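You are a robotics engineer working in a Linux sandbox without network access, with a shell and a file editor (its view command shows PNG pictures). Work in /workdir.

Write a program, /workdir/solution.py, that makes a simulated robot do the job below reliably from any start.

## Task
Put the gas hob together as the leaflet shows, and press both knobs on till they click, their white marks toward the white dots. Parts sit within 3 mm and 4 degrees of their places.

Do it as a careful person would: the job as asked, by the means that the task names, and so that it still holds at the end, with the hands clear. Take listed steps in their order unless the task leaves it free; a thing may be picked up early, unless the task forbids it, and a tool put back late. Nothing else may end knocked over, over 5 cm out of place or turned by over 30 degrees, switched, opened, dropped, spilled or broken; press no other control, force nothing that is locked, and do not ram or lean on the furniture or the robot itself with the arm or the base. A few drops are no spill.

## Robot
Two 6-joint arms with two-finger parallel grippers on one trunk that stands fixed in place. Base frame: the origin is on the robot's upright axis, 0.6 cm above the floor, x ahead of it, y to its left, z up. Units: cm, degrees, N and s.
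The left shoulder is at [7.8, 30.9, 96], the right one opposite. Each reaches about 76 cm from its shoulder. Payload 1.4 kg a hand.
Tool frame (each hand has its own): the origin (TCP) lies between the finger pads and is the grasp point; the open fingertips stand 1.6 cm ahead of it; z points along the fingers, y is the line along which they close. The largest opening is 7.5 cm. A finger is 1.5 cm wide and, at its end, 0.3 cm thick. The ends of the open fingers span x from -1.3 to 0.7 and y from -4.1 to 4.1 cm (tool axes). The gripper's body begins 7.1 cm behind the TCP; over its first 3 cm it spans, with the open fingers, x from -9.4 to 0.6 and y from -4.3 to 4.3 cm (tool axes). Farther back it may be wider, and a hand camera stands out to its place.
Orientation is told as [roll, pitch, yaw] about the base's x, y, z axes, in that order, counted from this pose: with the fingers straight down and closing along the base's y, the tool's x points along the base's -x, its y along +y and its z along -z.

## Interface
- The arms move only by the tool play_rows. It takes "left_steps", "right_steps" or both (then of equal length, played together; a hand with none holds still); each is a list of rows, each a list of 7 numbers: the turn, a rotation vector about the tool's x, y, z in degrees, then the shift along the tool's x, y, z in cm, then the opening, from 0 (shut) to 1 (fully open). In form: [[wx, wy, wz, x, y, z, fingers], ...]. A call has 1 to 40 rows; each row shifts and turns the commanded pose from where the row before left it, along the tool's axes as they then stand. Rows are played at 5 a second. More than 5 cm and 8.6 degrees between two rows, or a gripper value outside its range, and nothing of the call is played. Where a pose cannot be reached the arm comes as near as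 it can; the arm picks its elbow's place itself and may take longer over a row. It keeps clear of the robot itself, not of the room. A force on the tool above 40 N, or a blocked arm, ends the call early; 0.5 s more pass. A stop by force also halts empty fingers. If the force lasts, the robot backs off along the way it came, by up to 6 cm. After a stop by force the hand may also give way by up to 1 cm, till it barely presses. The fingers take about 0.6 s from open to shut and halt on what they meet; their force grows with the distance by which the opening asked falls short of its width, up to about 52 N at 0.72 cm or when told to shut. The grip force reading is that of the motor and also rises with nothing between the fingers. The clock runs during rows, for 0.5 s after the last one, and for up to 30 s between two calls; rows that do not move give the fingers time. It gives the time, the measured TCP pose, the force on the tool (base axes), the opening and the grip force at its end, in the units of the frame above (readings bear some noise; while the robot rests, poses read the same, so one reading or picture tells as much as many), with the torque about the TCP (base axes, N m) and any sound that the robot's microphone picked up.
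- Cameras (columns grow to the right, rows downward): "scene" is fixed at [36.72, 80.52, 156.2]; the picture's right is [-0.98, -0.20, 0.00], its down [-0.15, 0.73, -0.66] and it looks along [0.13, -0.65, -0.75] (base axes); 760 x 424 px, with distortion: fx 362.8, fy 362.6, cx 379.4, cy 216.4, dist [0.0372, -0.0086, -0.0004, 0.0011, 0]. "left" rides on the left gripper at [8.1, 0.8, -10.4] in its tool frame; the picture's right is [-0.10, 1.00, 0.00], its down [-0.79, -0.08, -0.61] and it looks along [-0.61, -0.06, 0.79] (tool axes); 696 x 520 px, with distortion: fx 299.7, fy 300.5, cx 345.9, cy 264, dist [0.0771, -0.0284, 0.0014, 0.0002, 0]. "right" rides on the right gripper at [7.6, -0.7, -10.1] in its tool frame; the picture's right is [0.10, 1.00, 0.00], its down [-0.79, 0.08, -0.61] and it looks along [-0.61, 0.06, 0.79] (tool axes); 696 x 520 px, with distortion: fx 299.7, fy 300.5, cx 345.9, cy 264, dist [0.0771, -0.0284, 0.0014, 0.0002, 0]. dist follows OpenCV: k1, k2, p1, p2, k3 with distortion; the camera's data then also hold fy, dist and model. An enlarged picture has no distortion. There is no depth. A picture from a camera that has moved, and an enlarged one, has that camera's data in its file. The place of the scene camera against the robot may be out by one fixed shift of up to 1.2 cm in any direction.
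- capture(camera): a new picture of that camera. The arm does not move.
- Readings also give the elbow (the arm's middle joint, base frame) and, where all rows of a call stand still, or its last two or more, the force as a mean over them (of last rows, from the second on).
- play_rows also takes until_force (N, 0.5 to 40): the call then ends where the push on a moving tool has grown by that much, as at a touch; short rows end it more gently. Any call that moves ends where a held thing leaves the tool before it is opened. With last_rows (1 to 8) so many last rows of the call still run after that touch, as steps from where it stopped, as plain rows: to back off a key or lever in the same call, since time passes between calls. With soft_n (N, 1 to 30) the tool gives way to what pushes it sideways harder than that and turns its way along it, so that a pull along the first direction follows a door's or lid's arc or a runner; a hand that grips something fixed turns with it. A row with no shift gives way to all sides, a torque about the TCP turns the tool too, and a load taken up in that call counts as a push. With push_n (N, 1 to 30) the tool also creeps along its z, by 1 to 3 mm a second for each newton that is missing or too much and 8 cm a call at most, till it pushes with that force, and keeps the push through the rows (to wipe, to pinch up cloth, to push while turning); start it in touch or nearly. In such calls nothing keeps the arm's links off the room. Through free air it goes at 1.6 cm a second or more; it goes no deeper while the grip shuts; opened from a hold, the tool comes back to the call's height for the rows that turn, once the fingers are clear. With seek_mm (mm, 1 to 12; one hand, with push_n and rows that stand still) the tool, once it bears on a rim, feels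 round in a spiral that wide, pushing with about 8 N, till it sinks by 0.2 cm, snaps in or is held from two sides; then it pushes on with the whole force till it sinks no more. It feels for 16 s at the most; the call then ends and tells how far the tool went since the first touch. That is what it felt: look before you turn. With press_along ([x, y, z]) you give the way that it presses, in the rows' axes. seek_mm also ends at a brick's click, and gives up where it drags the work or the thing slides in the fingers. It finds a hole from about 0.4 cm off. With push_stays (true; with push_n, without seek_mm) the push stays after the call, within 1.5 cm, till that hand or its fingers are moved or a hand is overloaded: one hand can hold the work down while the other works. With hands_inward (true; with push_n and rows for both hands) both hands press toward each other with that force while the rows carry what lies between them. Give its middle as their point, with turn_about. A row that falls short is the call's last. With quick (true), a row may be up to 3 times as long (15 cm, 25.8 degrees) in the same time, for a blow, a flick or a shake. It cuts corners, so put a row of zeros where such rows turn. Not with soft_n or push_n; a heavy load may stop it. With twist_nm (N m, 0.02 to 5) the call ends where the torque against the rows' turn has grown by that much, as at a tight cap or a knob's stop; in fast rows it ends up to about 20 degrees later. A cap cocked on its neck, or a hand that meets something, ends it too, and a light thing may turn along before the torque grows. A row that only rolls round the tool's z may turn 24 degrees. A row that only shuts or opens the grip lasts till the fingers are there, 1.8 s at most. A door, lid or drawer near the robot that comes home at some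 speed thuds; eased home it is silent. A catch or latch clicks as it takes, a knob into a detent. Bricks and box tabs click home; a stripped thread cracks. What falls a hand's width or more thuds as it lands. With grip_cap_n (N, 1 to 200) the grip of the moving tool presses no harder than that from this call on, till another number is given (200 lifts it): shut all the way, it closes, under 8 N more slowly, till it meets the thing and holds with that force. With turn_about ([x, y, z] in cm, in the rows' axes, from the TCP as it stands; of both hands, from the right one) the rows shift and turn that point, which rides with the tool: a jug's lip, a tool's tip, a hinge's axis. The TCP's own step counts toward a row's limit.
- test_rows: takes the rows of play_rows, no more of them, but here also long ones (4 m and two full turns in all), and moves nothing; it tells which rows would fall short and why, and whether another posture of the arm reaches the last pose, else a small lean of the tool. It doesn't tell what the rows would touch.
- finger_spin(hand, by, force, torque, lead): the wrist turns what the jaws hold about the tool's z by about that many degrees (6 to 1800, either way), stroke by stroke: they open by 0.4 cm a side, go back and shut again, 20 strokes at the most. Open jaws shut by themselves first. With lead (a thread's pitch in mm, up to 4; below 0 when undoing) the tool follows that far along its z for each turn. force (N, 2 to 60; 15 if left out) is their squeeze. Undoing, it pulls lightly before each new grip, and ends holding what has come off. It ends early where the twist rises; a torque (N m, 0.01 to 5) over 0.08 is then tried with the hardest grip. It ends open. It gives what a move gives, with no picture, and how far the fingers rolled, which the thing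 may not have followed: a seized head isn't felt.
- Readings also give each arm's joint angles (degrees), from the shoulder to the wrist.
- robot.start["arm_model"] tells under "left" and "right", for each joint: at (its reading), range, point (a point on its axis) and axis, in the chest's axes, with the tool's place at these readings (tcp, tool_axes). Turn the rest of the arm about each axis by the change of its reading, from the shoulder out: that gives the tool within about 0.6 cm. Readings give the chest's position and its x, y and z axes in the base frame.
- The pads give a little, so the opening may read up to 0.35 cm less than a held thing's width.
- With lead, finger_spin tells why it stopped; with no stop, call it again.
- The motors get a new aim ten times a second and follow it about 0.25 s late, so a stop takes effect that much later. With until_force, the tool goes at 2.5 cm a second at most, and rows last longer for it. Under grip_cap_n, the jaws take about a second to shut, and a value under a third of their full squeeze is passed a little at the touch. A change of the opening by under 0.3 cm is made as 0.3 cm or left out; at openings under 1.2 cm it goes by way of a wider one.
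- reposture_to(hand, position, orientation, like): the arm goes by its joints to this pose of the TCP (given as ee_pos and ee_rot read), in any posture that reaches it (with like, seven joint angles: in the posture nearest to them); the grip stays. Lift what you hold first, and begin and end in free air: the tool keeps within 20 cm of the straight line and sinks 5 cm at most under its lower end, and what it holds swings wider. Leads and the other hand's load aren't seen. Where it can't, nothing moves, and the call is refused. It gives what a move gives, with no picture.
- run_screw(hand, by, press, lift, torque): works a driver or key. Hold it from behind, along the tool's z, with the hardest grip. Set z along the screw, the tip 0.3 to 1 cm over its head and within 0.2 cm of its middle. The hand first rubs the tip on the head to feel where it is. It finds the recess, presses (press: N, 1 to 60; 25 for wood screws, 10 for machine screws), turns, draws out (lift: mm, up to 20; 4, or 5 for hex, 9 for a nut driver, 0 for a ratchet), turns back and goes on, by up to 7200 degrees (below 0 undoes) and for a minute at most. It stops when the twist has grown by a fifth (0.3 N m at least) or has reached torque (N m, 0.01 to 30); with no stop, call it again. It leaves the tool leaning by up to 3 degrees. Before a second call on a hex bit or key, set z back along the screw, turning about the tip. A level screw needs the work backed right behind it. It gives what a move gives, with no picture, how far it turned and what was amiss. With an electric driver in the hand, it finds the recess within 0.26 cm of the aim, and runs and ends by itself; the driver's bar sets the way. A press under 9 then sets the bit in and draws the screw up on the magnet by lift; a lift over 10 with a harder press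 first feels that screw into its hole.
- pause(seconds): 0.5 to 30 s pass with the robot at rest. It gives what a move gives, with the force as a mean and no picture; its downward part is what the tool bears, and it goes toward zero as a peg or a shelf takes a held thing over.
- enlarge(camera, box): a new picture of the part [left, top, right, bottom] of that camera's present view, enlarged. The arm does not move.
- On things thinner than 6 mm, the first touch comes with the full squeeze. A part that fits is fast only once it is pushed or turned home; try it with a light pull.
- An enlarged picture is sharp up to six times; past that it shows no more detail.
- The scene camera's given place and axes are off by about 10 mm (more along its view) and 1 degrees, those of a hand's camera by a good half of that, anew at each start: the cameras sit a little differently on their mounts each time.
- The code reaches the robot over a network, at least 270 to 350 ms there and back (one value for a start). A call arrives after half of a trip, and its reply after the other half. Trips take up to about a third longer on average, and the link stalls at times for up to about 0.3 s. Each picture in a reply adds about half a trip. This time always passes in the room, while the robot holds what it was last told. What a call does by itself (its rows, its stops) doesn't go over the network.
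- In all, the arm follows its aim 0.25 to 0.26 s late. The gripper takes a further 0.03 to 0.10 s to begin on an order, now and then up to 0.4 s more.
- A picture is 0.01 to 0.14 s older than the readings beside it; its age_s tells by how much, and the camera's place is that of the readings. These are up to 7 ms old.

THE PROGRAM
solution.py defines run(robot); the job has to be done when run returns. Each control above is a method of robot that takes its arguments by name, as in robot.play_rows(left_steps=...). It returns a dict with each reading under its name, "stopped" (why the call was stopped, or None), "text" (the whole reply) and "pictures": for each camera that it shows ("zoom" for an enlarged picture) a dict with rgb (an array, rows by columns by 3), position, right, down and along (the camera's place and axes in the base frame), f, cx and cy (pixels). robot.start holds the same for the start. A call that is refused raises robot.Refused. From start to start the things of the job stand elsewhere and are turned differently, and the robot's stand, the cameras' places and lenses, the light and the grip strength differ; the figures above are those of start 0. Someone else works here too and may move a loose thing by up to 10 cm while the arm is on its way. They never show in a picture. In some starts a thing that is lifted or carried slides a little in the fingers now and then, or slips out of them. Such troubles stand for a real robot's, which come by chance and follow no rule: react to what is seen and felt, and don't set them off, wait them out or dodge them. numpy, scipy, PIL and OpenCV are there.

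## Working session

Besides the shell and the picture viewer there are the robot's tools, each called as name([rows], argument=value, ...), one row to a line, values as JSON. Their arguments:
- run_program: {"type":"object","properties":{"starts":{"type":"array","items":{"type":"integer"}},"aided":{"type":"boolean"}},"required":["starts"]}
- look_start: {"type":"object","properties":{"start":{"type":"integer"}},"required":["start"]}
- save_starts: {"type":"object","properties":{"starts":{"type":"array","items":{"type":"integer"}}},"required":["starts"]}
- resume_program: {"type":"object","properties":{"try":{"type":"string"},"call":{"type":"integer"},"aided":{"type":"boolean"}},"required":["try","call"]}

Start 0 reads:
clock: 0.0
left_ee_pos: [27.85, 44.3, 102.39]
left_ee_rot: [0.5, 0.2, 0.3]
left_contact_force: [-0.3, 0.6, -0.4]
left_moment: [-0.01, -0.02, -0.01]
left_gripper_width: 7.49
left_grip_force: 0.0
left_joint angles: [-28.4, 6.4, 0.0, 87.8, 85.7, 90.5, -28.0]
left_elbow: [10.4, 32.41, 122.2]
right_ee_pos: [24.74, -47.86, 102.61]
right_ee_rot: [-0.3, -0.1, -0.4]
right_contact_force: [0.5, -0.1, 0.6]
right_moment: [-0.01, 0.0, 0.02]
right_gripper_width: 7.49
right_grip_force: 0.0
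right_joint angles: [-37.5, 5.0, 0.0, 88.9, 85.9, 90.2, -37.1]
right_elbow: [9.41, -32.6, 122.3]
chest position: [-0.0, -0.02, 96.0]
chest axes: [[1.0, -0.0005, 0.0], [0.0005, 1.0, 0.0], [0.0, 0.0, 1.0]]
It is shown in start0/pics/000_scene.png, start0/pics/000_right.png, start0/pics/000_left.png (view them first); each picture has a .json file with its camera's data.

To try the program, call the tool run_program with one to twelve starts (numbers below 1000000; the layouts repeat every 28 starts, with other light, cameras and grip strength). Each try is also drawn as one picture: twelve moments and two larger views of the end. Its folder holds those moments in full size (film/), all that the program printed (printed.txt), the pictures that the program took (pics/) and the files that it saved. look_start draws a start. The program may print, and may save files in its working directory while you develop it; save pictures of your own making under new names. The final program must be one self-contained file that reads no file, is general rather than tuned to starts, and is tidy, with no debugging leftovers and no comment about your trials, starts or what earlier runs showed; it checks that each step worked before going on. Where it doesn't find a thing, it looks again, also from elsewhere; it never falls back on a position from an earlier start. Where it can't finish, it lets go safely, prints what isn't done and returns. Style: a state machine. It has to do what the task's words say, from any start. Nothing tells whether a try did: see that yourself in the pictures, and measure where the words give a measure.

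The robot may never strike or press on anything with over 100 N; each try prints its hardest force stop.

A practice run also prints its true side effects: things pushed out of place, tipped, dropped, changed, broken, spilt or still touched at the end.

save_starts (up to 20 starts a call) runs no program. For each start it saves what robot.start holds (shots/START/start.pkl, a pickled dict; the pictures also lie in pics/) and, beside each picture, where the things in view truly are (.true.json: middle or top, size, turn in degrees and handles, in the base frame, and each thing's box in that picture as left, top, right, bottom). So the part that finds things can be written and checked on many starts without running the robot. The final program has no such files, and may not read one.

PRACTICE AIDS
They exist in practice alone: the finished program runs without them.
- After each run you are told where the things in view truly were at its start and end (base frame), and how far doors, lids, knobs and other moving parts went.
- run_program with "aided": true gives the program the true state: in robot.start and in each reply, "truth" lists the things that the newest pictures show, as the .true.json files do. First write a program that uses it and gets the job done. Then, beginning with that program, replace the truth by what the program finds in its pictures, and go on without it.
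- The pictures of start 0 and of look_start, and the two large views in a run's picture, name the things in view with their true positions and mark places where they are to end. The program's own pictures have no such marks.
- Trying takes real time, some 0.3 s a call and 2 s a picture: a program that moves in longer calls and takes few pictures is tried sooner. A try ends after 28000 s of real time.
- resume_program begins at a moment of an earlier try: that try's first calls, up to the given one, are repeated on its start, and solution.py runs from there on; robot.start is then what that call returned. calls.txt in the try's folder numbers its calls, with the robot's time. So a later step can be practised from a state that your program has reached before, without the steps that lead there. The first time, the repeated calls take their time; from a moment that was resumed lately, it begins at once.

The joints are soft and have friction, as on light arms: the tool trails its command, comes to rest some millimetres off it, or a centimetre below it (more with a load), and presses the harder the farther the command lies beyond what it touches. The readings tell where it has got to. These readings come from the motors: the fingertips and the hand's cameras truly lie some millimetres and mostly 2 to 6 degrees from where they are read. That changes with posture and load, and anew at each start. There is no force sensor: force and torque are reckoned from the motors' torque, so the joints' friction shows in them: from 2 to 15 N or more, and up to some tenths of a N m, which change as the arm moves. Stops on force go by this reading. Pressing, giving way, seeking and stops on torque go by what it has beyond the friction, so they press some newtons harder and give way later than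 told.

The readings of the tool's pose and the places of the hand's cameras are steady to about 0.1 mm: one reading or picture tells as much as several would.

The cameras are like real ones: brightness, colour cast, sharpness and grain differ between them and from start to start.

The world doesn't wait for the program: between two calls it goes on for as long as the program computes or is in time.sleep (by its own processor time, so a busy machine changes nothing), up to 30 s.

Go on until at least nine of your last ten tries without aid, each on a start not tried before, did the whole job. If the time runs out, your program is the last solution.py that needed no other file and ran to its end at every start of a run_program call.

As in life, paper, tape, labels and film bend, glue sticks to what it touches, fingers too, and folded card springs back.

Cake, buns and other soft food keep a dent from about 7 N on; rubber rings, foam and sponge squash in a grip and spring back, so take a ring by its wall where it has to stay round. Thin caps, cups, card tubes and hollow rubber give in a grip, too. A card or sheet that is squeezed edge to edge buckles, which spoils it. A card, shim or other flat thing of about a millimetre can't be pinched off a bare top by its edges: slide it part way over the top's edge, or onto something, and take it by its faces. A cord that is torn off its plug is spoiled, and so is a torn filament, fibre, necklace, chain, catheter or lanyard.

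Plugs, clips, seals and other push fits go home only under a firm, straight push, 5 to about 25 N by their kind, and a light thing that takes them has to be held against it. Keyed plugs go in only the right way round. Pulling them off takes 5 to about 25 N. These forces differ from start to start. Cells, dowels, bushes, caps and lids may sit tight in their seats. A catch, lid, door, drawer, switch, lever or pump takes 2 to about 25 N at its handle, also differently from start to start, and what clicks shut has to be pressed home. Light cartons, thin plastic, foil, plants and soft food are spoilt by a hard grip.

```bash
cd /workdir; ls -laR . | head -50; cat start0/pics/*.json; nproc; python3 -V
```

```text
.:
total 16
drwxr-xr-x  4 agent agent 4096 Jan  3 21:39 .
drwxr-xr-x 22 root  root  4096 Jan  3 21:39 ..
drwxr-xr-x  2 agent agent 4096 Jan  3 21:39 pics
drwxr-xr-x  3 agent agent 4096 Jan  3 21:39 start0

./pics:
total 8
drwxr-xr-x 2 agent agent 4096 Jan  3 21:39 .
drwxr-xr-x 4 agent agent 4096 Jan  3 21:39 ..

./start0:
total 12
drwxr-xr-x 3 agent agent 4096 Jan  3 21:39 .
drwxr-xr-x 4 agent agent 4096 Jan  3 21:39 ..
drwxr-xr-x 2 agent agent 4096 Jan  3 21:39 pics

./start0/pics:
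total 1548
drwxr-xr-x 2 agent agent   4096 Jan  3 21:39 .
drwxr-xr-x 3 agent agent   4096 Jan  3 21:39 ..
-rw-r--r-- 1 agent agent    272 Jan  1  1970 000_left.json
-rw-r--r-- 1 agent agent 512024 Jan  1  1970 000_left.png
-rw-r--r-- 1 agent agent    276 Jan  1  1970 000_right.json
-rw-r--r-- 1 agent agent 535421 Jan  1  1970 000_right.png
-rw-r--r-- 1 agent agent    273 Jan  1  1970 000_scene.json
-rw-r--r-- 1 agent agent 508270 Jan  1  1970 000_scene.png
{"position": [19.85, 44.92, 112.76], "right": [0.0911, 0.9958, 0.0093], "down": [0.789, -0.0779, 0.6095], "along": [0.6077, -0.0481, -0.7928], "f": 299.7, "cx": 345.9, "cy": 264.0, "fy": 300.5, "dist": [0.0771, -0.0284, 0.0014, 0.0002, 0], "model": "radial", "age_s": 0.1}{"position": [17.03, -48.44, 112.62], "right": [-0.0905, 0.9959, -0.0053], "down": [0.7861, 0.0748, 0.6136], "along": [0.6115, 0.0514, -0.7896], "f": 299.7, "cx": 345.9, "cy": 264.0, "fy": 300.5, "dist": [0.0771, -0.0284, 0.0014, 0.0002, 0], "model": "radial", "age_s": 0.114}{"position": [36.72, 80.52, 156.2], "right": [-0.9798, -0.2001, 0.0], "down": [-0.1495, 0.7319, -0.6648], "along": [0.133, -0.6513, -0.747], "f": 362.8, "cx": 379.4, "cy": 216.4, "fy": 362.6, "dist": [0.0372, -0.0086, -0.0004, 0.0011, 0], "model": "radial", "age_s": 0.105}2
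Python 3.13.15
```

View /workdir/start0/pics/000_scene.png

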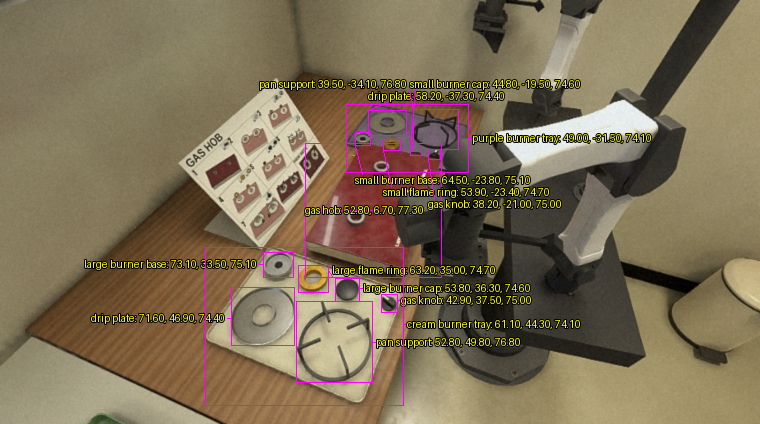

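View /workdir/start0/pics/000_right.png

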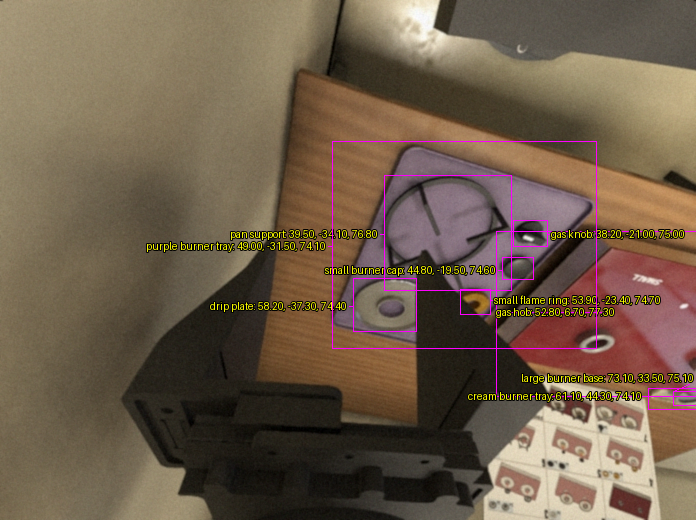

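View /workdir/start0/pics/000_left.png

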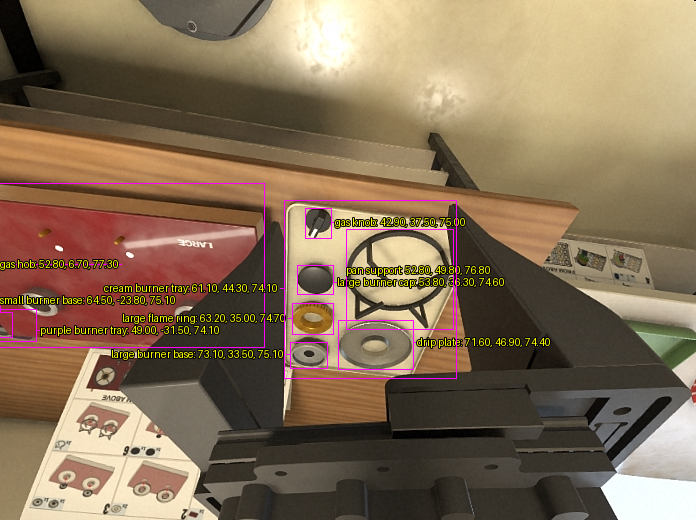

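save_starts(starts=[0,1,2,3,4,5,6,7,8,9,10,11])

```text
shots/0: start.pkl, pics/000_scene.true.json, pics/000_right.true.json, pics/000_left.true.json
shots/1: start.pkl, pics/000_scene.true.json, pics/000_right.true.json, pics/000_left.true.json
shots/2: start.pkl, pics/000_scene.true.json, pics/000_right.true.json, pics/000_left.true.json
shots/3: start.pkl, pics/000_scene.true.json, pics/000_right.true.json, pics/000_left.true.json
shots/4: start.pkl, pics/000_scene.true.json, pics/000_right.true.json, pics/000_left.true.json
shots/5: start.pkl, pics/000_scene.true.json, pics/000_right.true.json, pics/000_left.true.json
shots/6: start.pkl, pics/000_scene.true.json, pics/000_right.true.json, pics/000_left.true.json
shots/7: start.pkl, pics/000_scene.true.json, pics/000_right.true.json, pics/000_left.true.json
shots/8: start.pkl, pics/000_scene.true.json, pics/000_right.true.json, pics/000_left.true.json
shots/9: start.pkl, pics/000_scene.true.json, pics/000_right.true.json, pics/000_left.true.json
shots/10: start.pkl, pics/000_scene.true.json, pics/000_right.true.json, pics/000_left.true.json
shots/11: start.pkl, pics/000_scene.true.json, pics/000_right.true.json, pics/000_left.true.json
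```

look_start(start=1)

```text
clock: 0.0
left_ee_pos: [27.63, 43.74, 98.82]
left_ee_rot: [0.2, 1.2, 0.4]
left_contact_force: [0.3, -0.8, 1.0]
left_moment: [0.0, 0.02, 0.03]
left_gripper_width: 7.5
left_grip_force: 0.1
left_joint angles: [-27.5, 5.7, 0.0, 97.0, 78.3, 90.7, -27.1]
left_elbow: [10.1, 32.1, 122.29]
right_ee_pos: [32.58, -22.05, 99.07]
right_ee_rot: [0.7, 0.0, 0.4]
right_contact_force: [-0.4, -0.5, 0.2]
right_moment: [-0.04, 0.0, -0.01]
right_gripper_width: 7.5
right_grip_force: 0.1
right_joint angles: [14.1, 10.4, 0.0, 90.8, 78.7, 89.3, 13.7]
right_elbow: [12.49, -28.38, 122.0]
chest position: [-0.04, 0.0, 95.98]
chest axes: [[1.0, -0.0001, 0.0], [0.0001, 1.0, 0.0], [0.0, 0.0, 1.0]]
pictures: runs/002_start1/pics/000_scene.png, runs/002_start1/pics/000_right.png, runs/002_start1/pics/000_left.png
```

```bash
cd /workdir; cat shots/0/pics/000_scene.true.json; echo; python3 -c "
import pickle
d=pickle.load(open('shots/0/start.pkl','rb'))
for k,v in d.items():
    if k!='pictures': print(k,':',v)
for k,v in d['pictures'].items():
    print(k,{a:(b if a!='rgb' else b.shape) for a,b in v.items()})
"; ls shots/0/pics; pip list 2>/dev/null
```

```text
{"time_s": 0.0, "things": [{"name": "gas hob", "centre": [52.8, 6.7, 77.3], "size": [44.0, 29.0, 7.8], "yaw": -97.0, "tilt": 0, "foot_top_z": [73.4, 81.2], "box": [305, 143, 441, 277]}, {"name": "drip plate", "centre": [71.6, 46.9, 74.4], "size": [14.8, 14.8, 1.2], "yaw": 81.0, "tilt": 0, "foot_top_z": [73.8, 75.0], "box": [231, 287, 294, 345]}, {"name": "large burner base", "centre": [73.1, 33.5, 75.1], "size": [7.4, 7.4, 2.5], "yaw": 81.0, "tilt": 0, "foot_top_z": [73.8, 76.3], "box": [263, 252, 293, 277]}, {"name": "large flame ring", "centre": [63.2, 35.0, 74.7], "size": [7.4, 7.2, 1.7], "yaw": 81.0, "tilt":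 0, "foot_top_z": [73.8, 75.5], "box": [298, 265, 328, 292]}, {"name": "large burner cap", "centre": [53.8, 36.3, 74.6], "size": [5.9, 5.9, 1.5], "yaw": 81.0, "tilt": 0, "foot_top_z": [73.8, 75.3], "box": [335, 278, 359, 301]}, {"name": "pan support", "centre": [52.8, 49.8, 76.8], "size": [16.6, 16.6, 6.0], "yaw": -99.0, "tilt": 0, "foot_top_z": [73.8, 79.8], "box": [296, 301, 372, 382]}, {"name": "drip plate", "centre": [58.2, -37.3, 74.4], "size": [14.8, 14.8, 1.2], "yaw": 80.0, "tilt": 0, "foot_top_z": [73.8, 75.0], "box": [368, 110, 406, 135]}, {"name": "small burner base", "centre": [64.5, -23.8, 75.1], "size": [5.8, 5.8, 2.5], "yaw": 54.0, "tilt": 0, "foot_top_z": [73.8, 76.3], "box": [355, 132, 370, 145]}, {"name": "small flame ring", "centre": [53.9, -23.4, 74.7], "size": [5.8, 5.7, 1.7], "yaw": 80.0, "tilt": 0, "foot_top_z": [73.8, 75.5], "box": [383, 139, 400, 150]}, {"name": "small burner cap", "centre": [44.8, -19.5, 74.6], "size": [4.3, 4.3, 1.5], "yaw": -24.0, "tilt": 0, "foot_top_z": [73.8, 75.3], "box": [410, 151, 421, 155]}, {"name": "pan support", "centre": [39.5, -34.1, 76.8], "size": [16.6, 16.6, 6.0], "yaw": -100.0, "tilt": 0, "foot_top_z": [73.8, 79.8], "box": [413, 109, 458, 149]}, {"name": "gas knob", "centre": [42.9, 37.5, 75.0], "size": [3.8, 3.6, 2.4], "yaw": -118.0, "tilt": 0, "foot_top_z": [73.8, 76.2], "box": [381, 294, 397, 312]}, {"name": "gas knob", "centre": [38.2, -21.0, 75.0], "size": [3.8, 3.6, 2.4], "yaw": 167.0, "tilt": 0, "foot_top_z": [73.8, 76.2], "box": [428, 149, 440, 159]}, {"name": "purple burner tray", "centre": [49.0, -31.5, 74.1], "size": [28.0, 39.0, 1.3], "yaw": -100.0, "tilt": 0, "foot_top_z": [73.4, 74.7], "box": [346, 104, 468, 172]}, {"name": "cream burner tray", "centre": [61.1, 44.3, 74.1], "size": [28.0, 39.0, 1.3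], "yaw": -99.0, "tilt": 0, "foot_top_z": [73.4, 74.7], "box": [205, 247, 403, 405]}]}
stopped : None
text : clock: 0.0
left_ee_pos: [27.85, 44.3, 102.39]
left_ee_rot: [0.5, 0.2, 0.3]
left_contact_force: [-0.3, 0.6, -0.4]
left_moment: [-0.01, -0.02, -0.01]
left_gripper_width: 7.49
left_grip_force: 0.0
left_joint angles: [-28.4, 6.4, 0.0, 87.8, 85.7, 90.5, -28.0]
left_elbow: [10.4, 32.41, 122.2]
right_ee_pos: [24.74, -47.86, 102.61]
right_ee_rot: [-0.3, -0.1, -0.4]
right_contact_force: [0.5, -0.1, 0.6]
right_moment: [-0.01, 0.0, 0.02]
right_gripper_width: 7.49
right_grip_force: 0.0
right_joint angles: [-37.5, 5.0, 0.0, 88.9, 85.9, 90.2, -37.1]
right_elbow: [9.41, -32.6, 122.3]
chest position: [-0.0, -0.02, 96.0]
chest axes: [[1.0, -0.0005, 0.0], [0.0005, 1.0, 0.0], [0.0, 0.0, 1.0]]
clock : 0.0
left_ee_pos : [27.85, 44.3, 102.39]
left_ee_rot : [0.5, 0.2, 0.3]
left_contact_force : [-0.3, 0.6, -0.4]
left_moment : [-0.01, -0.02, -0.01]
left_gripper_width : 7.49
left_grip_force : 0.0
left_joint angles : [-28.4, 6.4, 0.0, 87.8, 85.7, 90.5, -28.0]
left_elbow : [10.4, 32.41, 122.2]
right_ee_pos : [24.74, -47.86, 102.61]
right_ee_rot : [-0.3, -0.1, -0.4]
right_contact_force : [0.5, -0.1, 0.6]
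right_moment : [-0.01, 0.0, 0.02]
right_gripper_width : 7.49
right_grip_force : 0.0
right_joint angles : [-37.5, 5.0, 0.0, 88.9, 85.9, 90.2, -37.1]
right_elbow : [9.41, -32.6, 122.3]
chest position : [-0.0, -0.02, 96.0]
chest axes : [[1.0, -0.0005, 0.0], [0.0005, 1.0, 0.0], [0.0, 0.0, 1.0]]
arm_model : {'left': {'at': [-28.37, 6.45, 0.0, 87.8, 85.65, 90.51, -28.01], 'range': [[-148.0, 173.0], [-88.0, 118.0], [0.0, 0.0], [2.0, 175.0], [-88.0, 88.0], [2.0, 178.0], [-118.0, 118.0]], 'point': [[6.0, 30.0, -4.09], [7.76, 30.95, 0.0], [7.76, 30.95, 0.0], [10.37, 32.36, 26.23], [32.26, 44.18, 30.4], [35.75, 46.06, 23.01], [32.26, 44.22, 19.47]], 'axis': [[0.0, 0.0, -1.0], [-0.4752, 0.8799, 0.0], [0.0, 0.0, 0.0], [-0.4752, 0.8799, 0.0], [-0.4752, 0.8799, 0.0], [0.8799, 0.4752, 0.0017], [0.0027, -0.0087, 1.0]], 'slides': [False, False, False, False, False, False, False], 'tcp': [27.82, 44.3, 6.38], 'tool_axes': [[-1.0, -0.0063, 0.0027], [-0.0063, 0.9999, 0.0087], [-0.0027, 0.0087, -1.0]]}, 'right': {'at': [-37.55, 4.96, 0.0, 88.88, 85.87, 90.21, -37.14], 'range': [[-148.0, 173.0], [-88.0, 118.0], [0.0, 0.0], [2.0, 175.0], [-88.0, 88.0], [2.0, 178.0], [-118.0, 118.0]], 'point': [[6.0, -30.0, -4.09], [7.59, -31.22, 0.0], [7.59, -31.22, 0.0], [9.4, -32.61, 26.3], [29.1, -47.75, 30.65], [32.26, -50.18, 23.27], [29.13, -47.8, 19.72]], 'axis': [[0.0, 0.0, 1.0], [0.6094, 0.7929, 0.0], [0.0, 0.0, 0.0], [0.6094, 0.7929, 0.0], [0.6094, 0.7929, 0.0], [-0.7928, 0.6094, -0.005], [0.0018, -0.006, -1.0]], 'slides': [False, False, False, False, False, False, False], 'tcp': [24.76, -47.84, 6.61], 'tool_axes': [[-1.0, 0.007, -0.0018], [0.007, 1.0, -0.006], [0.0018, -0.006, -1.0]]}}
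scene {'position': array([ 36.72,  80.52, 156.2 ]), 'right': array([-0.9798, -0.2001,  0.    ]), 'down': array([-0.1495,  0.7319, -0.6648]), 'along': array([ 0.133 , -0.6513, -0.747 ]), 'f': 362.8, 'cx': 379.4, 'cy': 216.4, 'fy': 362.6, 'dist': array([ 0.0372, -0.0086, -0.0004,  0.0011,  0.    ]), 'model': 'radial', 'age_s': 0.105, 'rgb': (424, 760, 3)}
right {'position': array([ 17.03, -48.44, 112.62]), 'right': array([-0.0905,  0.9959, -0.0053]), 'down': array([0.7861, 0.0748, 0.6136]), 'along': array([ 0.6115,  0.0514, -0.7896]), 'f': 299.7, 'cx': 345.9, 'cy': 264.0, 'fy': 300.5, 'dist': array([ 0.0771, -0.0284,  0.0014,  0.0002,  0.    ]), 'model': 'radial', 'age_s': 0.114, 'rgb': (520, 696, 3)}
left {'position': array([ 19.85,  44.92, 112.76]), 'right': array([0.0911, 0.9958, 0.0093]), 'down': array([ 0.789 , -0.0779,  0.6095]), 'along': array([ 0.6077, -0.0481, -0.7928]), 'f': 299.7, 'cx': 345.9, 'cy': 264.0, 'fy': 300.5, 'dist': array([ 0.0771, -0.0284,  0.0014,  0.0002,  0.    ]), 'model': 'radial', 'age_s': 0.1, 'rgb': (520, 696, 3)}
000_left.json
000_left.png
000_left.true.json
000_right.json
000_right.png
000_right.true.json
000_scene.json
000_scene.png
000_scene.true.json
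```

View /workdir/runs/002_start1/pics/000_scene.png

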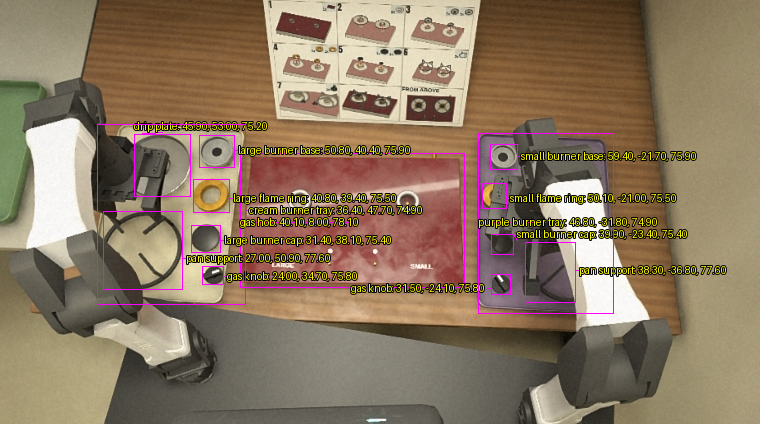

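save_starts(starts=[12,13,14,15,16,17,18,19,20,21,22,23,24,25,26,27])

```text
shots/12: start.pkl, pics/000_scene.true.json, pics/000_right.true.json, pics/000_left.true.json
shots/13: start.pkl, pics/000_scene.true.json, pics/000_right.true.json, pics/000_left.true.json
shots/14: start.pkl, pics/000_scene.true.json, pics/000_right.true.json, pics/000_left.true.json
shots/15: start.pkl, pics/000_scene.true.json, pics/000_right.true.json, pics/000_left.true.json
shots/16: start.pkl, pics/000_scene.true.json, pics/000_right.true.json, pics/000_left.true.json
shots/17: start.pkl, pics/000_scene.true.json, pics/000_right.true.json, pics/000_left.true.json
shots/18: start.pkl, pics/000_scene.true.json, pics/000_right.true.json, pics/000_left.true.json
shots/19: start.pkl, pics/000_scene.true.json, pics/000_right.true.json, pics/000_left.true.json
shots/20: start.pkl, pics/000_scene.true.json, pics/000_right.true.json, pics/000_left.true.json
shots/21: start.pkl, pics/000_scene.true.json, pics/000_right.true.json, pics/000_left.true.json
shots/22: start.pkl, pics/000_scene.true.json, pics/000_right.true.json, pics/000_left.true.json
shots/23: start.pkl, pics/000_scene.true.json, pics/000_right.true.json, pics/000_left.true.json
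shots/24: start.pkl, pics/000_scene.true.json, pics/000_right.true.json, pics/000_left.true.json
shots/25: start.pkl, pics/000_scene.true.json, pics/000_right.true.json, pics/000_left.true.json
shots/26: start.pkl, pics/000_scene.true.json, pics/000_right.true.json, pics/000_left.true.json
shots/27: start.pkl, pics/000_scene.true.json, pics/000_right.true.json, pics/000_left.true.json
```

```bash
cd /workdir; mkdir -p dev view; cat > dev/survey.py <<'E'
import pickle,json,numpy as np,cv2
for part in range(3):
    ims=[]
    for s in range(part*12,min(28,part*12+12)):
        d=pickle.load(open(f'shots/{s}/start.pkl','rb'))
        im=d['pictures']['scene']['rgb'][:,:,::-1].copy()
        cv2.putText(im,str(s),(10,40),0,1.2,(0,255,255),2)
        ims.append(cv2.resize(im,None,fx=.8,fy=.8,interpolation=cv2.INTER_AREA))
    while len(ims)%3: ims.append(ims[0]*0)
    cv2.imwrite(f'view/scenes{part}.png',np.vstack([np.hstack(ims[i:i+3]) for i in range(0,len(ims),3)]))
for s in range(28):
    d=pickle.load(open(f'shots/{s}/start.pkl','rb'))
    th={}
    for c in ['scene','left','right']:
        for t in json.load(open(f'shots/{s}/pics/000_{c}.true.json'))['things']:
            th[(t['name'],tuple(t['centre']))]=t
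    print('==',s,'scene',d['pictures']['scene']['position'],d['pictures']['scene']['f'],'L',d['left_ee_pos'],'R',d['right_ee_pos'],'chest',d['chest position'],'f',d['pictures']['left']['f'],d['pictures']['right']['f'])
    for k,t in th.items():
        if s<3 or 'hob' in k[0] or 'tray' in k[0] or not any(x in k[0] for x in ['burner','flame','drip','pan s','knob']): print('   ',t['name'],t['centre'],t['size'],t['yaw'],t['foot_top_z'],{a:b for a,b in t.items() if a not in('name','centre','size','yaw','foot_top_z','box','tilt')})
E
python3 dev/survey.py
```

```text
== 0 scene [ 36.72  80.52 156.2 ] 362.8 L [27.85, 44.3, 102.39] R [24.74, -47.86, 102.61] chest [-0.0, -0.02, 96.0] f 299.7 299.7
    gas hob [52.8, 6.7, 77.3] [44.0, 29.0, 7.8] -97.0 [73.4, 81.2] {}
    drip plate [71.6, 46.9, 74.4] [14.8, 14.8, 1.2] 81.0 [73.8, 75.0] {}
    large burner base [73.1, 33.5, 75.1] [7.4, 7.4, 2.5] 81.0 [73.8, 76.3] {}
    large flame ring [63.2, 35.0, 74.7] [7.4, 7.2, 1.7] 81.0 [73.8, 75.5] {}
    large burner cap [53.8, 36.3, 74.6] [5.9, 5.9, 1.5] 81.0 [73.8, 75.3] {}
    pan support [52.8, 49.8, 76.8] [16.6, 16.6, 6.0] -99.0 [73.8, 79.8] {}
    drip plate [58.2, -37.3, 74.4] [14.8, 14.8, 1.2] 80.0 [73.8, 75.0] {}
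    small burner base [64.5, -23.8, 75.1] [5.8, 5.8, 2.5] 54.0 [73.8, 76.3] {}
    small flame ring [53.9, -23.4, 74.7] [5.8, 5.7, 1.7] 80.0 [73.8, 75.5] {}
    small burner cap [44.8, -19.5, 74.6] [4.3, 4.3, 1.5] -24.0 [73.8, 75.3] {}
    pan support [39.5, -34.1, 76.8] [16.6, 16.6, 6.0] -100.0 [73.8, 79.8] {}
    gas knob [42.9, 37.5, 75.0] [3.8, 3.6, 2.4] -118.0 [73.8, 76.2] {}
    gas knob [38.2, -21.0, 75.0] [3.8, 3.6, 2.4] 167.0 [73.8, 76.2] {}
    purple burner tray [49.0, -31.5, 74.1] [28.0, 39.0, 1.3] -100.0 [73.4, 74.7] {}
    cream burner tray [61.1, 44.3, 74.1] [28.0, 39.0, 1.3] -99.0 [73.4, 74.7] {}
== 1 scene [  5.13  -3.03 190.37] 568.8 L [27.63, 43.74, 98.82] R [32.58, -22.05, 99.07] chest [-0.04, 0.0, 95.98] f 299.7 299.7
    gas hob [40.1, 8.0, 78.1] [44.0, 29.0, 7.8] -81.0 [74.2, 82.0] {}
    drip plate [45.9, 53.0, 75.2] [14.8, 14.8, 1.2] 96.0 [74.6, 75.8] {}
    large burner base [50.8, 40.4, 75.9] [7.4, 7.4, 2.5] 96.0 [74.6, 77.1] {}
    large flame ring [40.8, 39.4, 75.5] [7.4, 7.2, 1.7] 96.0 [74.6, 76.3] {}
    large burner cap [31.4, 38.1, 75.4] [5.9, 5.9, 1.5] 96.0 [74.6, 76.1] {}
    pan support [27.0, 50.9, 77.6] [16.6, 16.6, 6.0] -84.0 [74.6, 80.6] {}
    drip plate [57.2, -35.0, 75.2] [14.8, 14.8, 1.2] 96.0 [74.6, 75.8] {}
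    small burner base [59.4, -21.7, 75.9] [5.8, 5.8, 2.5] 96.0 [74.6, 77.1] {}
    small flame ring [50.1, -21.0, 75.5] [5.8, 5.7, 1.7] 67.0 [74.6, 76.3] {}
    small burner cap [39.9, -23.4, 75.4] [4.3, 4.3, 1.5] 96.0 [74.6, 76.1] {}
    pan support [38.3, -36.8, 77.6] [16.6, 16.6, 6.0] -84.0 [74.6, 80.6] {}
    gas knob [24.0, 34.7, 75.8] [3.8, 3.6, 2.4] -150.0 [74.6, 77.0] {}
    gas knob [31.5, -24.1, 75.8] [3.8, 3.6, 2.4] -49.0 [74.6, 77.0] {}
    cream burner tray [36.4, 47.7, 74.9] [28.0, 39.0, 1.3] -84.0 [74.2, 75.5] {}
    purple burner tray [46.8, -31.8, 74.9] [28.0, 39.0, 1.3] -84.0 [74.2, 75.5] {}
== 2 scene [  6.96 -45.57 174.85] 480.5 L [28.91, 41.49, 97.94] R [31.25, -23.93, 101.69] chest [0.03, -0.0, 95.99] f 299.7 299.7
    gas hob [41.4, 2.1, 77.2] [44.0, 29.0, 7.8] -91.0 [73.3, 81.1] {}
    drip plate [55.7, 45.0, 74.3] [14.8, 14.8, 1.2] 87.0 [73.7, 74.9] {}
    large burner base [58.5, 31.8, 75.0] [7.4, 7.4, 2.5] 87.0 [73.7, 76.2] {}
    large flame ring [48.6, 32.3, 74.6] [7.4, 7.2, 1.7] 87.0 [73.7, 75.4] {}
    large burner cap [39.1, 32.7, 74.5] [5.9, 5.9, 1.5] 87.0 [73.7, 75.2] {}
    pan support [36.8, 46.0, 76.7] [16.6, 16.6, 6.0] -93.0 [73.7, 79.7] {}
    drip plate [57.5, -40.3, 74.3] [14.8, 14.8, 1.2] 90.0 [73.7, 74.9] {}
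    small burner base [64.3, -24.1, 75.0] [5.8, 5.8, 2.5] -22.0 [73.7, 76.2] {}
    small flame ring [50.9, -27.3, 74.6] [5.8, 5.7, 1.7] 90.0 [73.7, 75.4] {}
    small burner cap [41.4, -27.2, 74.5] [4.3, 4.3, 1.5] 90.0 [73.7, 75.2] {}
    pan support [38.5, -40.4, 76.7] [16.6, 16.6, 6.0] -90.0 [73.7, 79.7] {}
    gas knob [28.2, 30.8, 74.9] [3.8, 3.6, 2.4] -12.0 [73.7, 76.1] {}
    gas knob [32.7, -25.1, 74.9] [3.8, 3.6, 2.4] 37.0 [73.7, 76.1] {}
    cream burner tray [45.5, 41.3, 74.0] [28.0, 39.0, 1.3] -93.0 [73.3, 74.6] {}
    purple burner tray [47.5, -36.1, 74.0] [28.0, 39.0, 1.3] -90.0 [73.3, 74.6] {}
== 3 scene [ 32.66  70.09 172.28] 389.4 L [28.05, 43.73, 98.68] R [32.63, -22.01, 98.98] chest [-0.01, 0.0, 96.01] f 299.7 299.7
    gas hob [44.3, 5.9, 78.0] [44.0, 29.0, 7.8] -104.0 [74.1, 81.9] {}
    purple burner tray [38.4, -32.2, 74.7] [28.0, 39.0, 1.3] -106.0 [74.1, 75.4] {}
    cream burner tray [55.1, 43.9, 74.7] [28.0, 39.0, 1.3] -105.0 [74.1, 75.4] {}
== 4 scene [ 24.13  86.28 197.7 ] 470.5 L [28.24, 43.53, 97.68] R [24.1, -48.95, 97.77] chest [0.01, -0.0, 95.98] f 299.7 299.7
    gas hob [49.9, 5.9, 77.0] [44.0, 29.0, 7.8] -94.0 [73.1, 80.9] {}
    cream burner tray [55.0, 44.5, 73.7] [28.0, 39.0, 1.3] -94.0 [73.1, 74.4] {}
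    purple burner tray [47.4, -34.2, 73.7] [28.0, 39.0, 1.3] -95.0 [73.1, 74.4] {}
== 5 scene [-33.02 106.47 214.73] 568.8 L [28.74, 42.63, 97.9] R [23.45, -49.44, 97.92] chest [0.01, 0.01, 95.98] f 299.7 299.7
    gas hob [53.0, 4.3, 77.1] [44.0, 29.0, 7.8] -85.0 [73.2, 81.0] {}
    cream burner tray [46.4, 42.0, 73.8] [28.0, 39.0, 1.3] -81.0 [73.2, 74.5] {}
    purple burner tray [57.6, -35.6, 73.8] [28.0, 39.0, 1.3] -84.0 [73.2, 74.5] {}
== 6 scene [ 28.33  80.41 162.88] 370.7 L [27.85, 44.17, 98.87] R [29.91, -14.83, 99.22] chest [0.01, 0.0, 96.02] f 299.7 299.7
    gas hob [42.6, 7.4, 78.2] [44.0, 29.0, 7.8] -102.0 [74.3, 82.1] {}
    purple burner tray [39.3, -31.4, 75.0] [28.0, 39.0, 1.3] -103.0 [74.3, 75.6] {}
    cream burner tray [57.1, 45.5, 75.0] [28.0, 39.0, 1.3] -102.0 [74.3, 75.6] {}
== 7 scene [ 28.15  80.61 160.94] 367.8 L [27.87, 44.29, 97.75] R [29.83, -14.72, 97.95] chest [-0.0, 0.02, 96.0] f 299.7 299.7
    gas hob [52.7, 7.0, 77.0] [44.0, 29.0, 7.8] -95.0 [73.1, 80.9] {}
    purple burner tray [47.1, -32.2, 73.8] [28.0, 39.0, 1.3] -97.0 [73.1, 74.4] {}
    cream burner tray [54.8, 46.2, 73.8] [28.0, 39.0, 1.3] -93.0 [73.1, 74.4] {}
== 8 scene [3.0000e-02 8.8020e+01 1.4658e+02] 419.2 L [29.7, 15.48, 102.72] R [26.81, -45.17, 98.16] chest [0.0, 0.01, 96.0] f 299.7 299.7
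    gas hob [47.9, 13.3, 77.7] [44.0, 29.0, 7.8] -75.0 [73.8, 81.6] {}
== 9 scene [ 19.48 -46.53 175.76] 437.6 L [27.72, 44.47, 102.27] R [30.06, -14.62, 99.1] chest [-0.02, 0.0, 96.01] f 299.7 299.7
    gas hob [41.2, 8.0, 78.1] [44.0, 29.0, 7.8] -86.0 [74.2, 82.0] {}
    cream burner tray [46.8, 46.3, 74.8] [28.0, 39.0, 1.3] -89.0 [74.2, 75.5] {}
    purple burner tray [48.3, -30.6, 74.8] [28.0, 39.0, 1.3] -89.0 [74.2, 75.5] {}
== 10 scene [  5.43 -45.72 174.4 ] 472.7 L [28.62, 41.98, 97.97] R [29.32, -15.86, 102.34] chest [0.0, -0.0, 96.01] f 299.7 299.7
    gas hob [46.2, 3.2, 77.2] [44.0, 29.0, 7.8] -94.0 [73.3, 81.1] {}
    cream burner tray [51.1, 42.1, 73.9] [28.0, 39.0, 1.3] -93.0 [73.3, 74.6] {}
    purple burner tray [47.2, -35.5, 73.9] [28.0, 39.0, 1.3] -94.0 [73.3, 74.6] {}
== 11 scene [-16.79  44.65 167.5 ] 429.4 L [25.94, 46.4, 98.7] R [30.97, -12.22, 98.88] chest [-0.02, -0.01, 96.0] f 299.7 299.7
    gas hob [43.8, 12.5, 77.8] [44.0, 29.0, 7.8] -78.0 [73.9, 81.7] {}
    cream burner tray [39.4, 50.9, 74.6] [28.0, 39.0, 1.3] -78.0 [73.9, 75.2] {}
    purple burner tray [55.1, -25.6, 74.6] [28.0, 39.0, 1.3] -76.0 [73.9, 75.2] {}
== 12 scene [-89.29 107.64 149.22] 568.8 L [28.08, 43.91, 98.91] R [28.31, -17.56, 99.15] chest [0.0, 0.0, 96.0] f 299.7 299.7
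    gas hob [42.8, 6.7, 78.2] [44.0, 29.0, 7.8] -80.0 [74.3, 82.1] {}
    cream burner tray [39.3, 45.2, 75.0] [28.0, 39.0, 1.3] -80.0 [74.3, 75.6] {}
    purple burner tray [53.3, -32.3, 75.0] [28.0, 39.0, 1.3] -80.0 [74.3, 75.6] {}
    flowered teacup [37.1, 42.3, 58.0] [5.8, 5.8, 6.4] 6.0 [54.7, 61.2] {}
== 13 scene [1.4000e-01 5.7010e+01 1.6967e+02] 352.8 L [28.75, 42.3, 99.02] R [23.21, -49.9, 99.13] chest [0.0, 0.01, 95.99] f 299.7 299.7
    gas hob [40.4, 3.2, 78.4] [44.0, 29.0, 7.8] -76.0 [74.5, 82.3] {}
    cream burner tray [35.9, 41.6, 75.2] [28.0, 39.0, 1.3] -78.0 [74.5, 75.8] {}
    purple burner tray [55.0, -33.9, 75.2] [28.0, 39.0, 1.3] -79.0 [74.5, 75.8] {}
== 14 scene [-52.26 183.84 160.53] 568.8 L [30.93, 36.87, 98.99] R [29.71, -26.21, 99.07] chest [0.0, 0.01, 96.0] f 299.7 299.7
    gas hob [43.0, -6.5, 78.2] [44.0, 29.0, 7.8] -92.0 [74.3, 82.1] {}
    cream burner tray [49.3, 32.6, 75.0] [28.0, 39.0, 1.3] -93.0 [74.3, 75.6] {}
    purple burner tray [42.6, -46.7, 75.0] [28.0, 39.0, 1.3] -98.0 [74.3, 75.6] {}
== 15 scene [  2.65 -34.09 174.79] 417.7 L [26.74, 45.97, 98.08] R [26.11, -46.42, 101.8] chest [-0.0, 0.0, 96.01] f 299.7 299.7
    gas hob [47.2, 11.5, 77.4] [44.0, 29.0, 7.8] -93.0 [73.5, 81.3] {}
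    cream burner tray [51.9, 50.9, 74.1] [28.0, 39.0, 1.3] -96.0 [73.5, 74.8] {}
    purple burner tray [48.8, -28.2, 74.1] [28.0, 39.0, 1.3] -92.0 [73.5, 74.8] {}
== 16 scene [ 15.52 110.52 223.38] 568.8 L [30.76, 37.89, 97.95] R [31.89, -34.43, 98.02] chest [-0.0, 0.02, 96.02] f 299.7 299.7
    gas hob [45.8, -5.6, 77.1] [44.0, 29.0, 7.8] -100.0 [73.2, 81.0] {}
    purple burner tray [42.9, -44.2, 73.9] [28.0, 39.0, 1.3] -102.0 [73.2, 74.5] {}
    cream burner tray [53.9, 33.1, 73.9] [28.0, 39.0, 1.3] -101.0 [73.2, 74.5] {}
== 17 scene [ 11.79 -12.94 190.43] 568.8 L [27.34, 44.37, 99.45] R [25.1, -48.02, 99.57] chest [-0.0, -0.01, 96.0] f 299.7 299.7
    gas hob [40.0, 8.4, 78.8] [44.0, 29.0, 7.8] -75.0 [74.9, 82.7] {}
    cream burner tray [34.3, 47.3, 75.6] [28.0, 39.0, 1.3] -78.0 [74.9, 76.2] {}
    purple burner tray [54.6, -28.6, 75.6] [28.0, 39.0, 1.3] -71.0 [74.9, 76.2] {}
== 18 scene [ 26.59  90.64 147.72] 392.6 L [30.67, 12.5, 99.76] R [24.57, -47.57, 101.63] chest [-0.0, -0.0, 95.99] f 299.7 299.7
    gas hob [43.0, 8.8, 78.7] [44.0, 29.0, 7.8] -83.0 [74.8, 82.6] {}
    purple burner tray [51.5, -30.3, 75.5] [28.0, 39.0, 1.3] -86.0 [74.8, 76.1] {}
    cream burner tray [44.0, 47.6, 75.5] [28.0, 39.0, 1.3] -85.0 [74.8, 76.1] {}
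== 19 scene [  1.13 -41.55 175.15] 484.6 L [29.4, 41.22, 98.43] R [32.66, -22.2, 98.58] chest [0.01, -0.01, 96.0] f 299.7 299.7
    gas hob [44.8, 1.5, 77.6] [44.0, 29.0, 7.8] -91.0 [73.7, 81.5] {}
    cream burner tray [49.1, 40.3, 74.4] [28.0, 39.0, 1.3] -91.0 [73.7, 75.0] {}
    purple burner tray [45.3, -37.9, 74.4] [28.0, 39.0, 1.3] -93.0 [73.7, 75.0] {}
== 20 scene [ 39.84  72.37 164.97] 359.6 L [29.21, 41.79, 97.99] R [28.58, -17.06, 101.42] chest [0.01, 0.01, 95.97] f 299.7 299.7
    gas hob [51.2, 1.9, 77.2] [44.0, 29.0, 7.8] -99.0 [73.3, 81.1] {}
    purple burner tray [45.7, -36.8, 73.9] [28.0, 39.0, 1.3] -102.0 [73.3, 74.6] {}
    cream burner tray [61.4, 39.5, 73.9] [28.0, 39.0, 1.3] -100.0 [73.3, 74.6] {}
== 21 scene [-20.98 111.41 220.96] 568.8 L [26.38, 46.53, 98.61] R [30.49, -13.41, 98.79] chest [-0.02, -0.02, 96.0] f 299.7 299.7
    gas hob [50.0, 12.0, 77.8] [44.0, 29.0, 7.8] -83.0 [73.9, 81.7] {}
    cream burner tray [48.5, 50.7, 74.6] [28.0, 39.0, 1.3] -83.0 [73.9, 75.2] {}
    purple burner tray [58.4, -25.7, 74.6] [28.0, 39.0, 1.3] -83.0 [73.9, 75.2] {}
== 22 scene [ 35.    53.56 168.29] 356.1 L [30.52, 30.2, 99.13] R [26.98, -28.81, 99.42] chest [0.0, -0.01, 96.0] f 299.7 299.7
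    gas hob [47.6, -11.9, 78.6] [44.0, 29.0, 7.8] -106.0 [74.7, 82.5] {}
    purple burner tray [43.7, -50.3, 75.3] [28.0, 39.0, 1.3] -104.0 [74.7, 76.0] {}
    cream burner tray [63.0, 24.6, 75.3] [28.0, 39.0, 1.3] -103.0 [74.7, 76.0] {}
== 23 scene [ 39.58  85.88 157.79] 382.6 L [27.94, 44.51, 98.87] R [33.16, -21.44, 99.19] chest [-0.0, 0.0, 96.0] f 299.7 299.7
    gas hob [51.6, 7.0, 78.2] [44.0, 29.0, 7.8] -101.0 [74.3, 82.1] {}
    purple burner tray [46.9, -31.1, 74.9] [28.0, 39.0, 1.3] -102.0 [74.3, 75.6] {}
    cream burner tray [63.2, 44.2, 74.9] [28.0, 39.0, 1.3] -102.0 [74.3, 75.6] {}
== 24 scene [ 19.31  23.49 191.51] 480.5 L [27.8, 44.04, 102.17] R [30.16, -14.36, 99.61] chest [-0.01, 0.0, 96.01] f 299.7 299.7
    gas hob [45.6, 7.7, 78.6] [44.0, 29.0, 7.8] -90.0 [74.7, 82.5] {}
    cream burner tray [47.1, 47.4, 75.4] [28.0, 39.0, 1.3] -91.0 [74.7, 76.0] {}
    purple burner tray [46.5, -32.4, 75.4] [28.0, 39.0, 1.3] -90.0 [74.7, 76.0] {}
== 25 scene [-17.16 108.44 219.42] 568.8 L [28.64, 42.43, 99.37] R [23.18, -49.68, 99.52] chest [0.01, -0.0, 96.01] f 299.7 299.7
    gas hob [50.8, 3.6, 78.6] [44.0, 29.0, 7.8] -90.0 [74.7, 82.5] {}
    cream burner tray [51.9, 41.7, 75.3] [28.0, 39.0, 1.3] -89.0 [74.7, 76.0] {}
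    purple burner tray [52.4, -36.1, 75.3] [28.0, 39.0, 1.3] -93.0 [74.7, 76.0] {}
== 26 scene [  8.02  93.65 184.7 ] 506.5 L [28.95, 41.61, 98.54] R [32.39, -27.35, 98.76] chest [0.01, 0.0, 95.99] f 299.7 299.7
    gas hob [47.4, 1.3, 77.8] [44.0, 29.0, 7.8] -89.0 [73.9, 81.7] {}
    purple burner tray [50.8, -37.3, 74.6] [28.0, 39.0, 1.3] -91.0 [73.9, 75.2] {}
    cream burner tray [52.1, 40.4, 74.6] [28.0, 39.0, 1.3] -93.0 [73.9, 75.2] {}
== 27 scene [ 23.67   4.77 193.57] 490.0 L [29.17, 42.3, 98.89] R [23.21, -50.12, 98.98] chest [0.01, -0.01, 95.99] f 299.7 299.7
    gas hob [49.1, 2.7, 78.2] [44.0, 29.0, 7.8] -88.0 [74.3, 82.1] {}
    cream burner tray [50.2, 42.3, 74.9] [28.0, 39.0, 1.3] -90.0 [74.3, 75.6] {}
    purple burner tray [53.8, -37.3, 74.9] [28.0, 39.0, 1.3] -89.0 [74.3, 75.6] {}
```

View /workdir/view/scenes0.png

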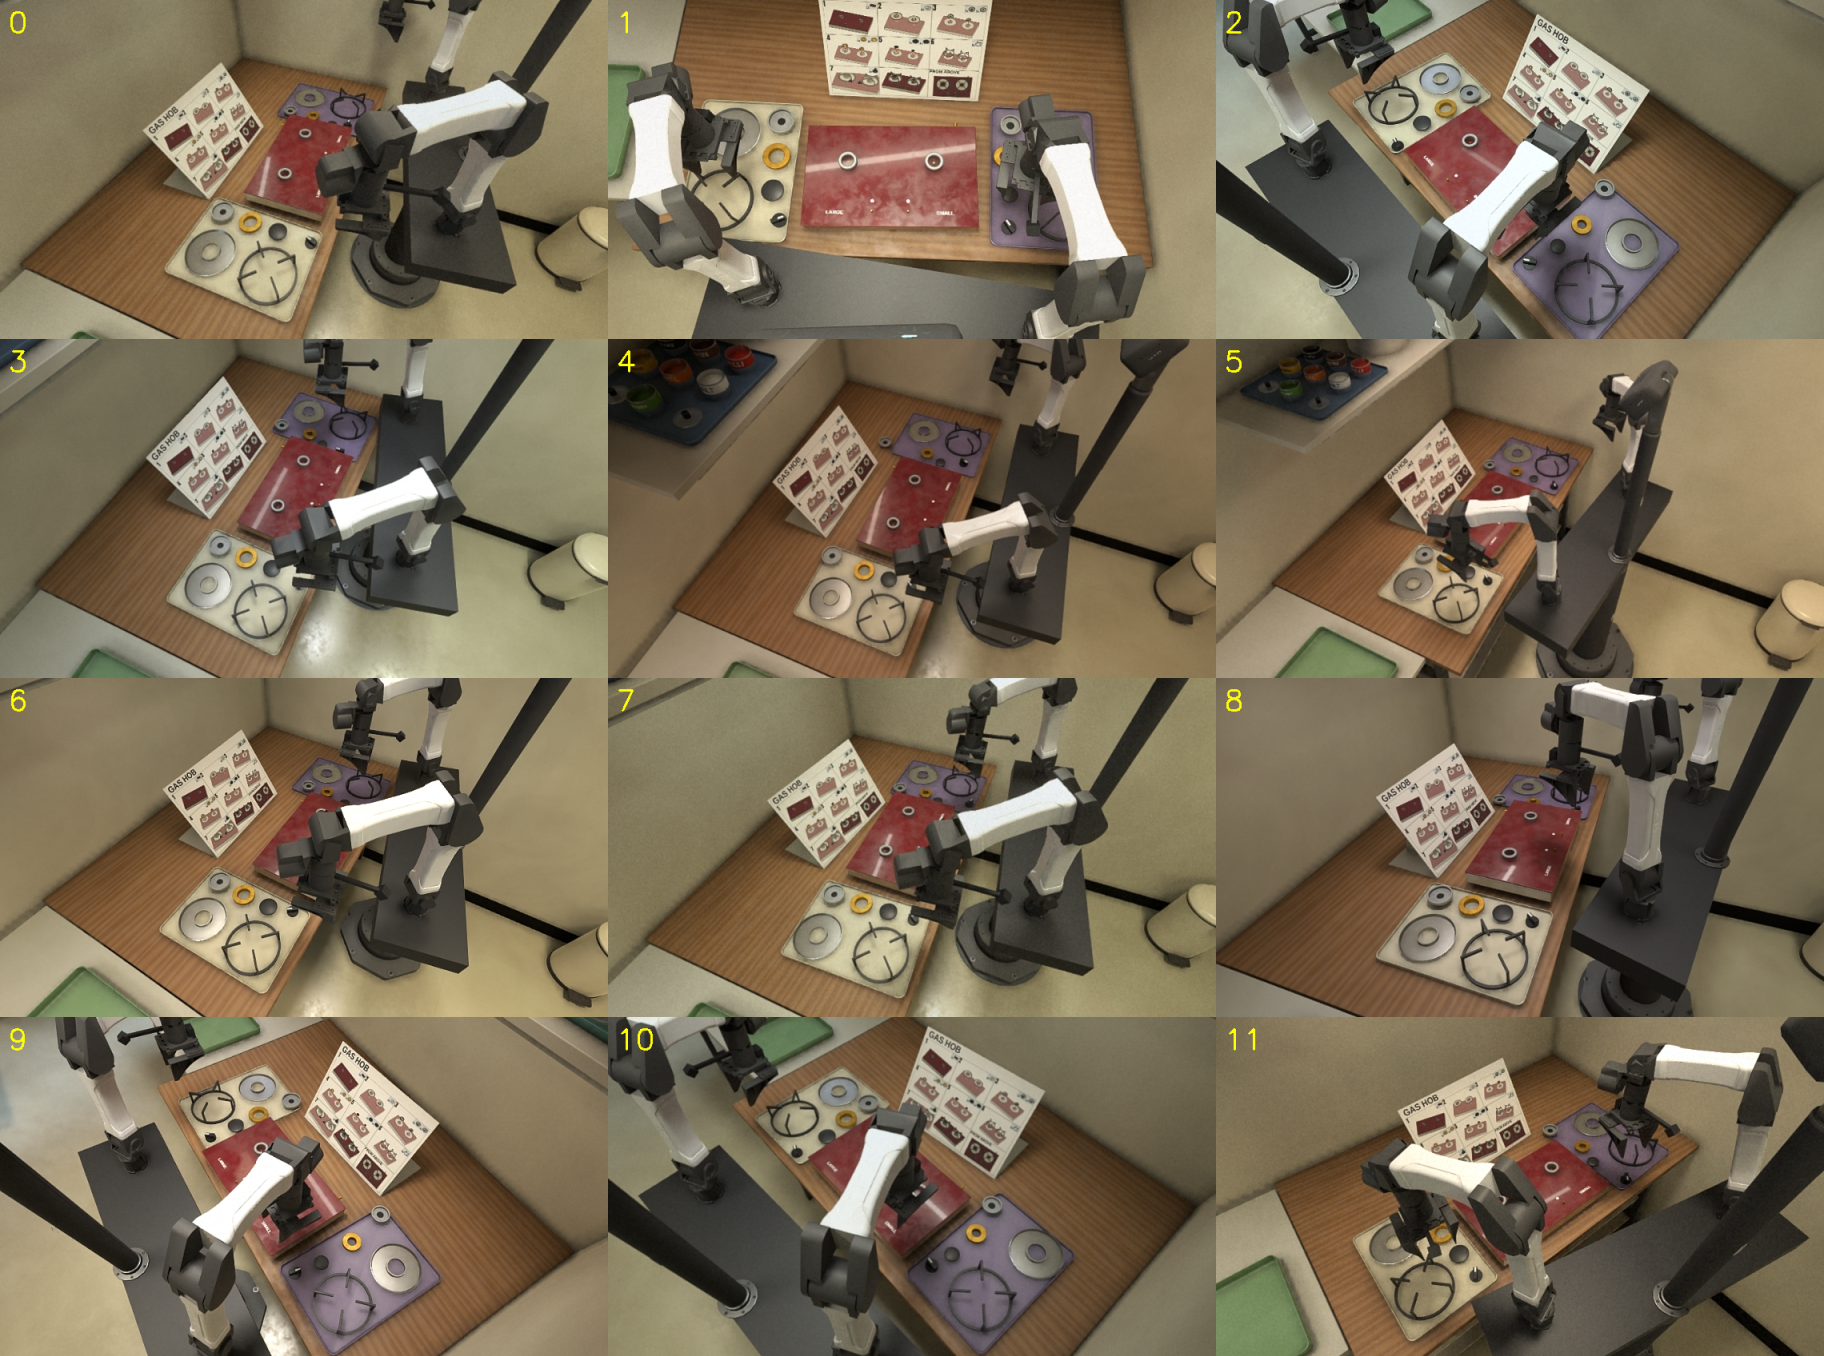

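```bash
cd /workdir; cat > solution.py <<'E'
import numpy as np, cv2
def run(robot):
    print([a for a in dir(robot) if not a.startswith('_')])
    boxes={'leaf':[255,0,485,130],'l1':[262,0,345,45],'l2':[335,0,410,45],'l3':[400,0,480,48],'l4':[265,42,340,85],'l5':[335,42,405,87],'l6':[398,44,472,90],'l7':[270,80,342,122],'l8':[335,82,405,124],'l9':[397,84,468,127],
       'hob':[235,150,470,295],'seat':[270,175,330,225],'stem':[315,235,395,280],'lb':[190,130,245,175],'lr':[185,172,240,217],'lc':[180,218,235,290],'rb':[475,138,535,215],'rk':[480,228,530,300],'sup':[100,200,190,295]}
    for k,b in boxes.items():
        r=robot.enlarge(camera='scene',box=b)
        p=r['pictures']['zoom']
        print(k,{a:(v if a!='rgb' else v.shape) for a,v in p.items()}, r.get('clock'))
        cv2.imwrite(f'z_{k}.png',p['rgb'][:,:,::-1])
    print(r['text'], r.keys())
E
```

```text
(no output)
```

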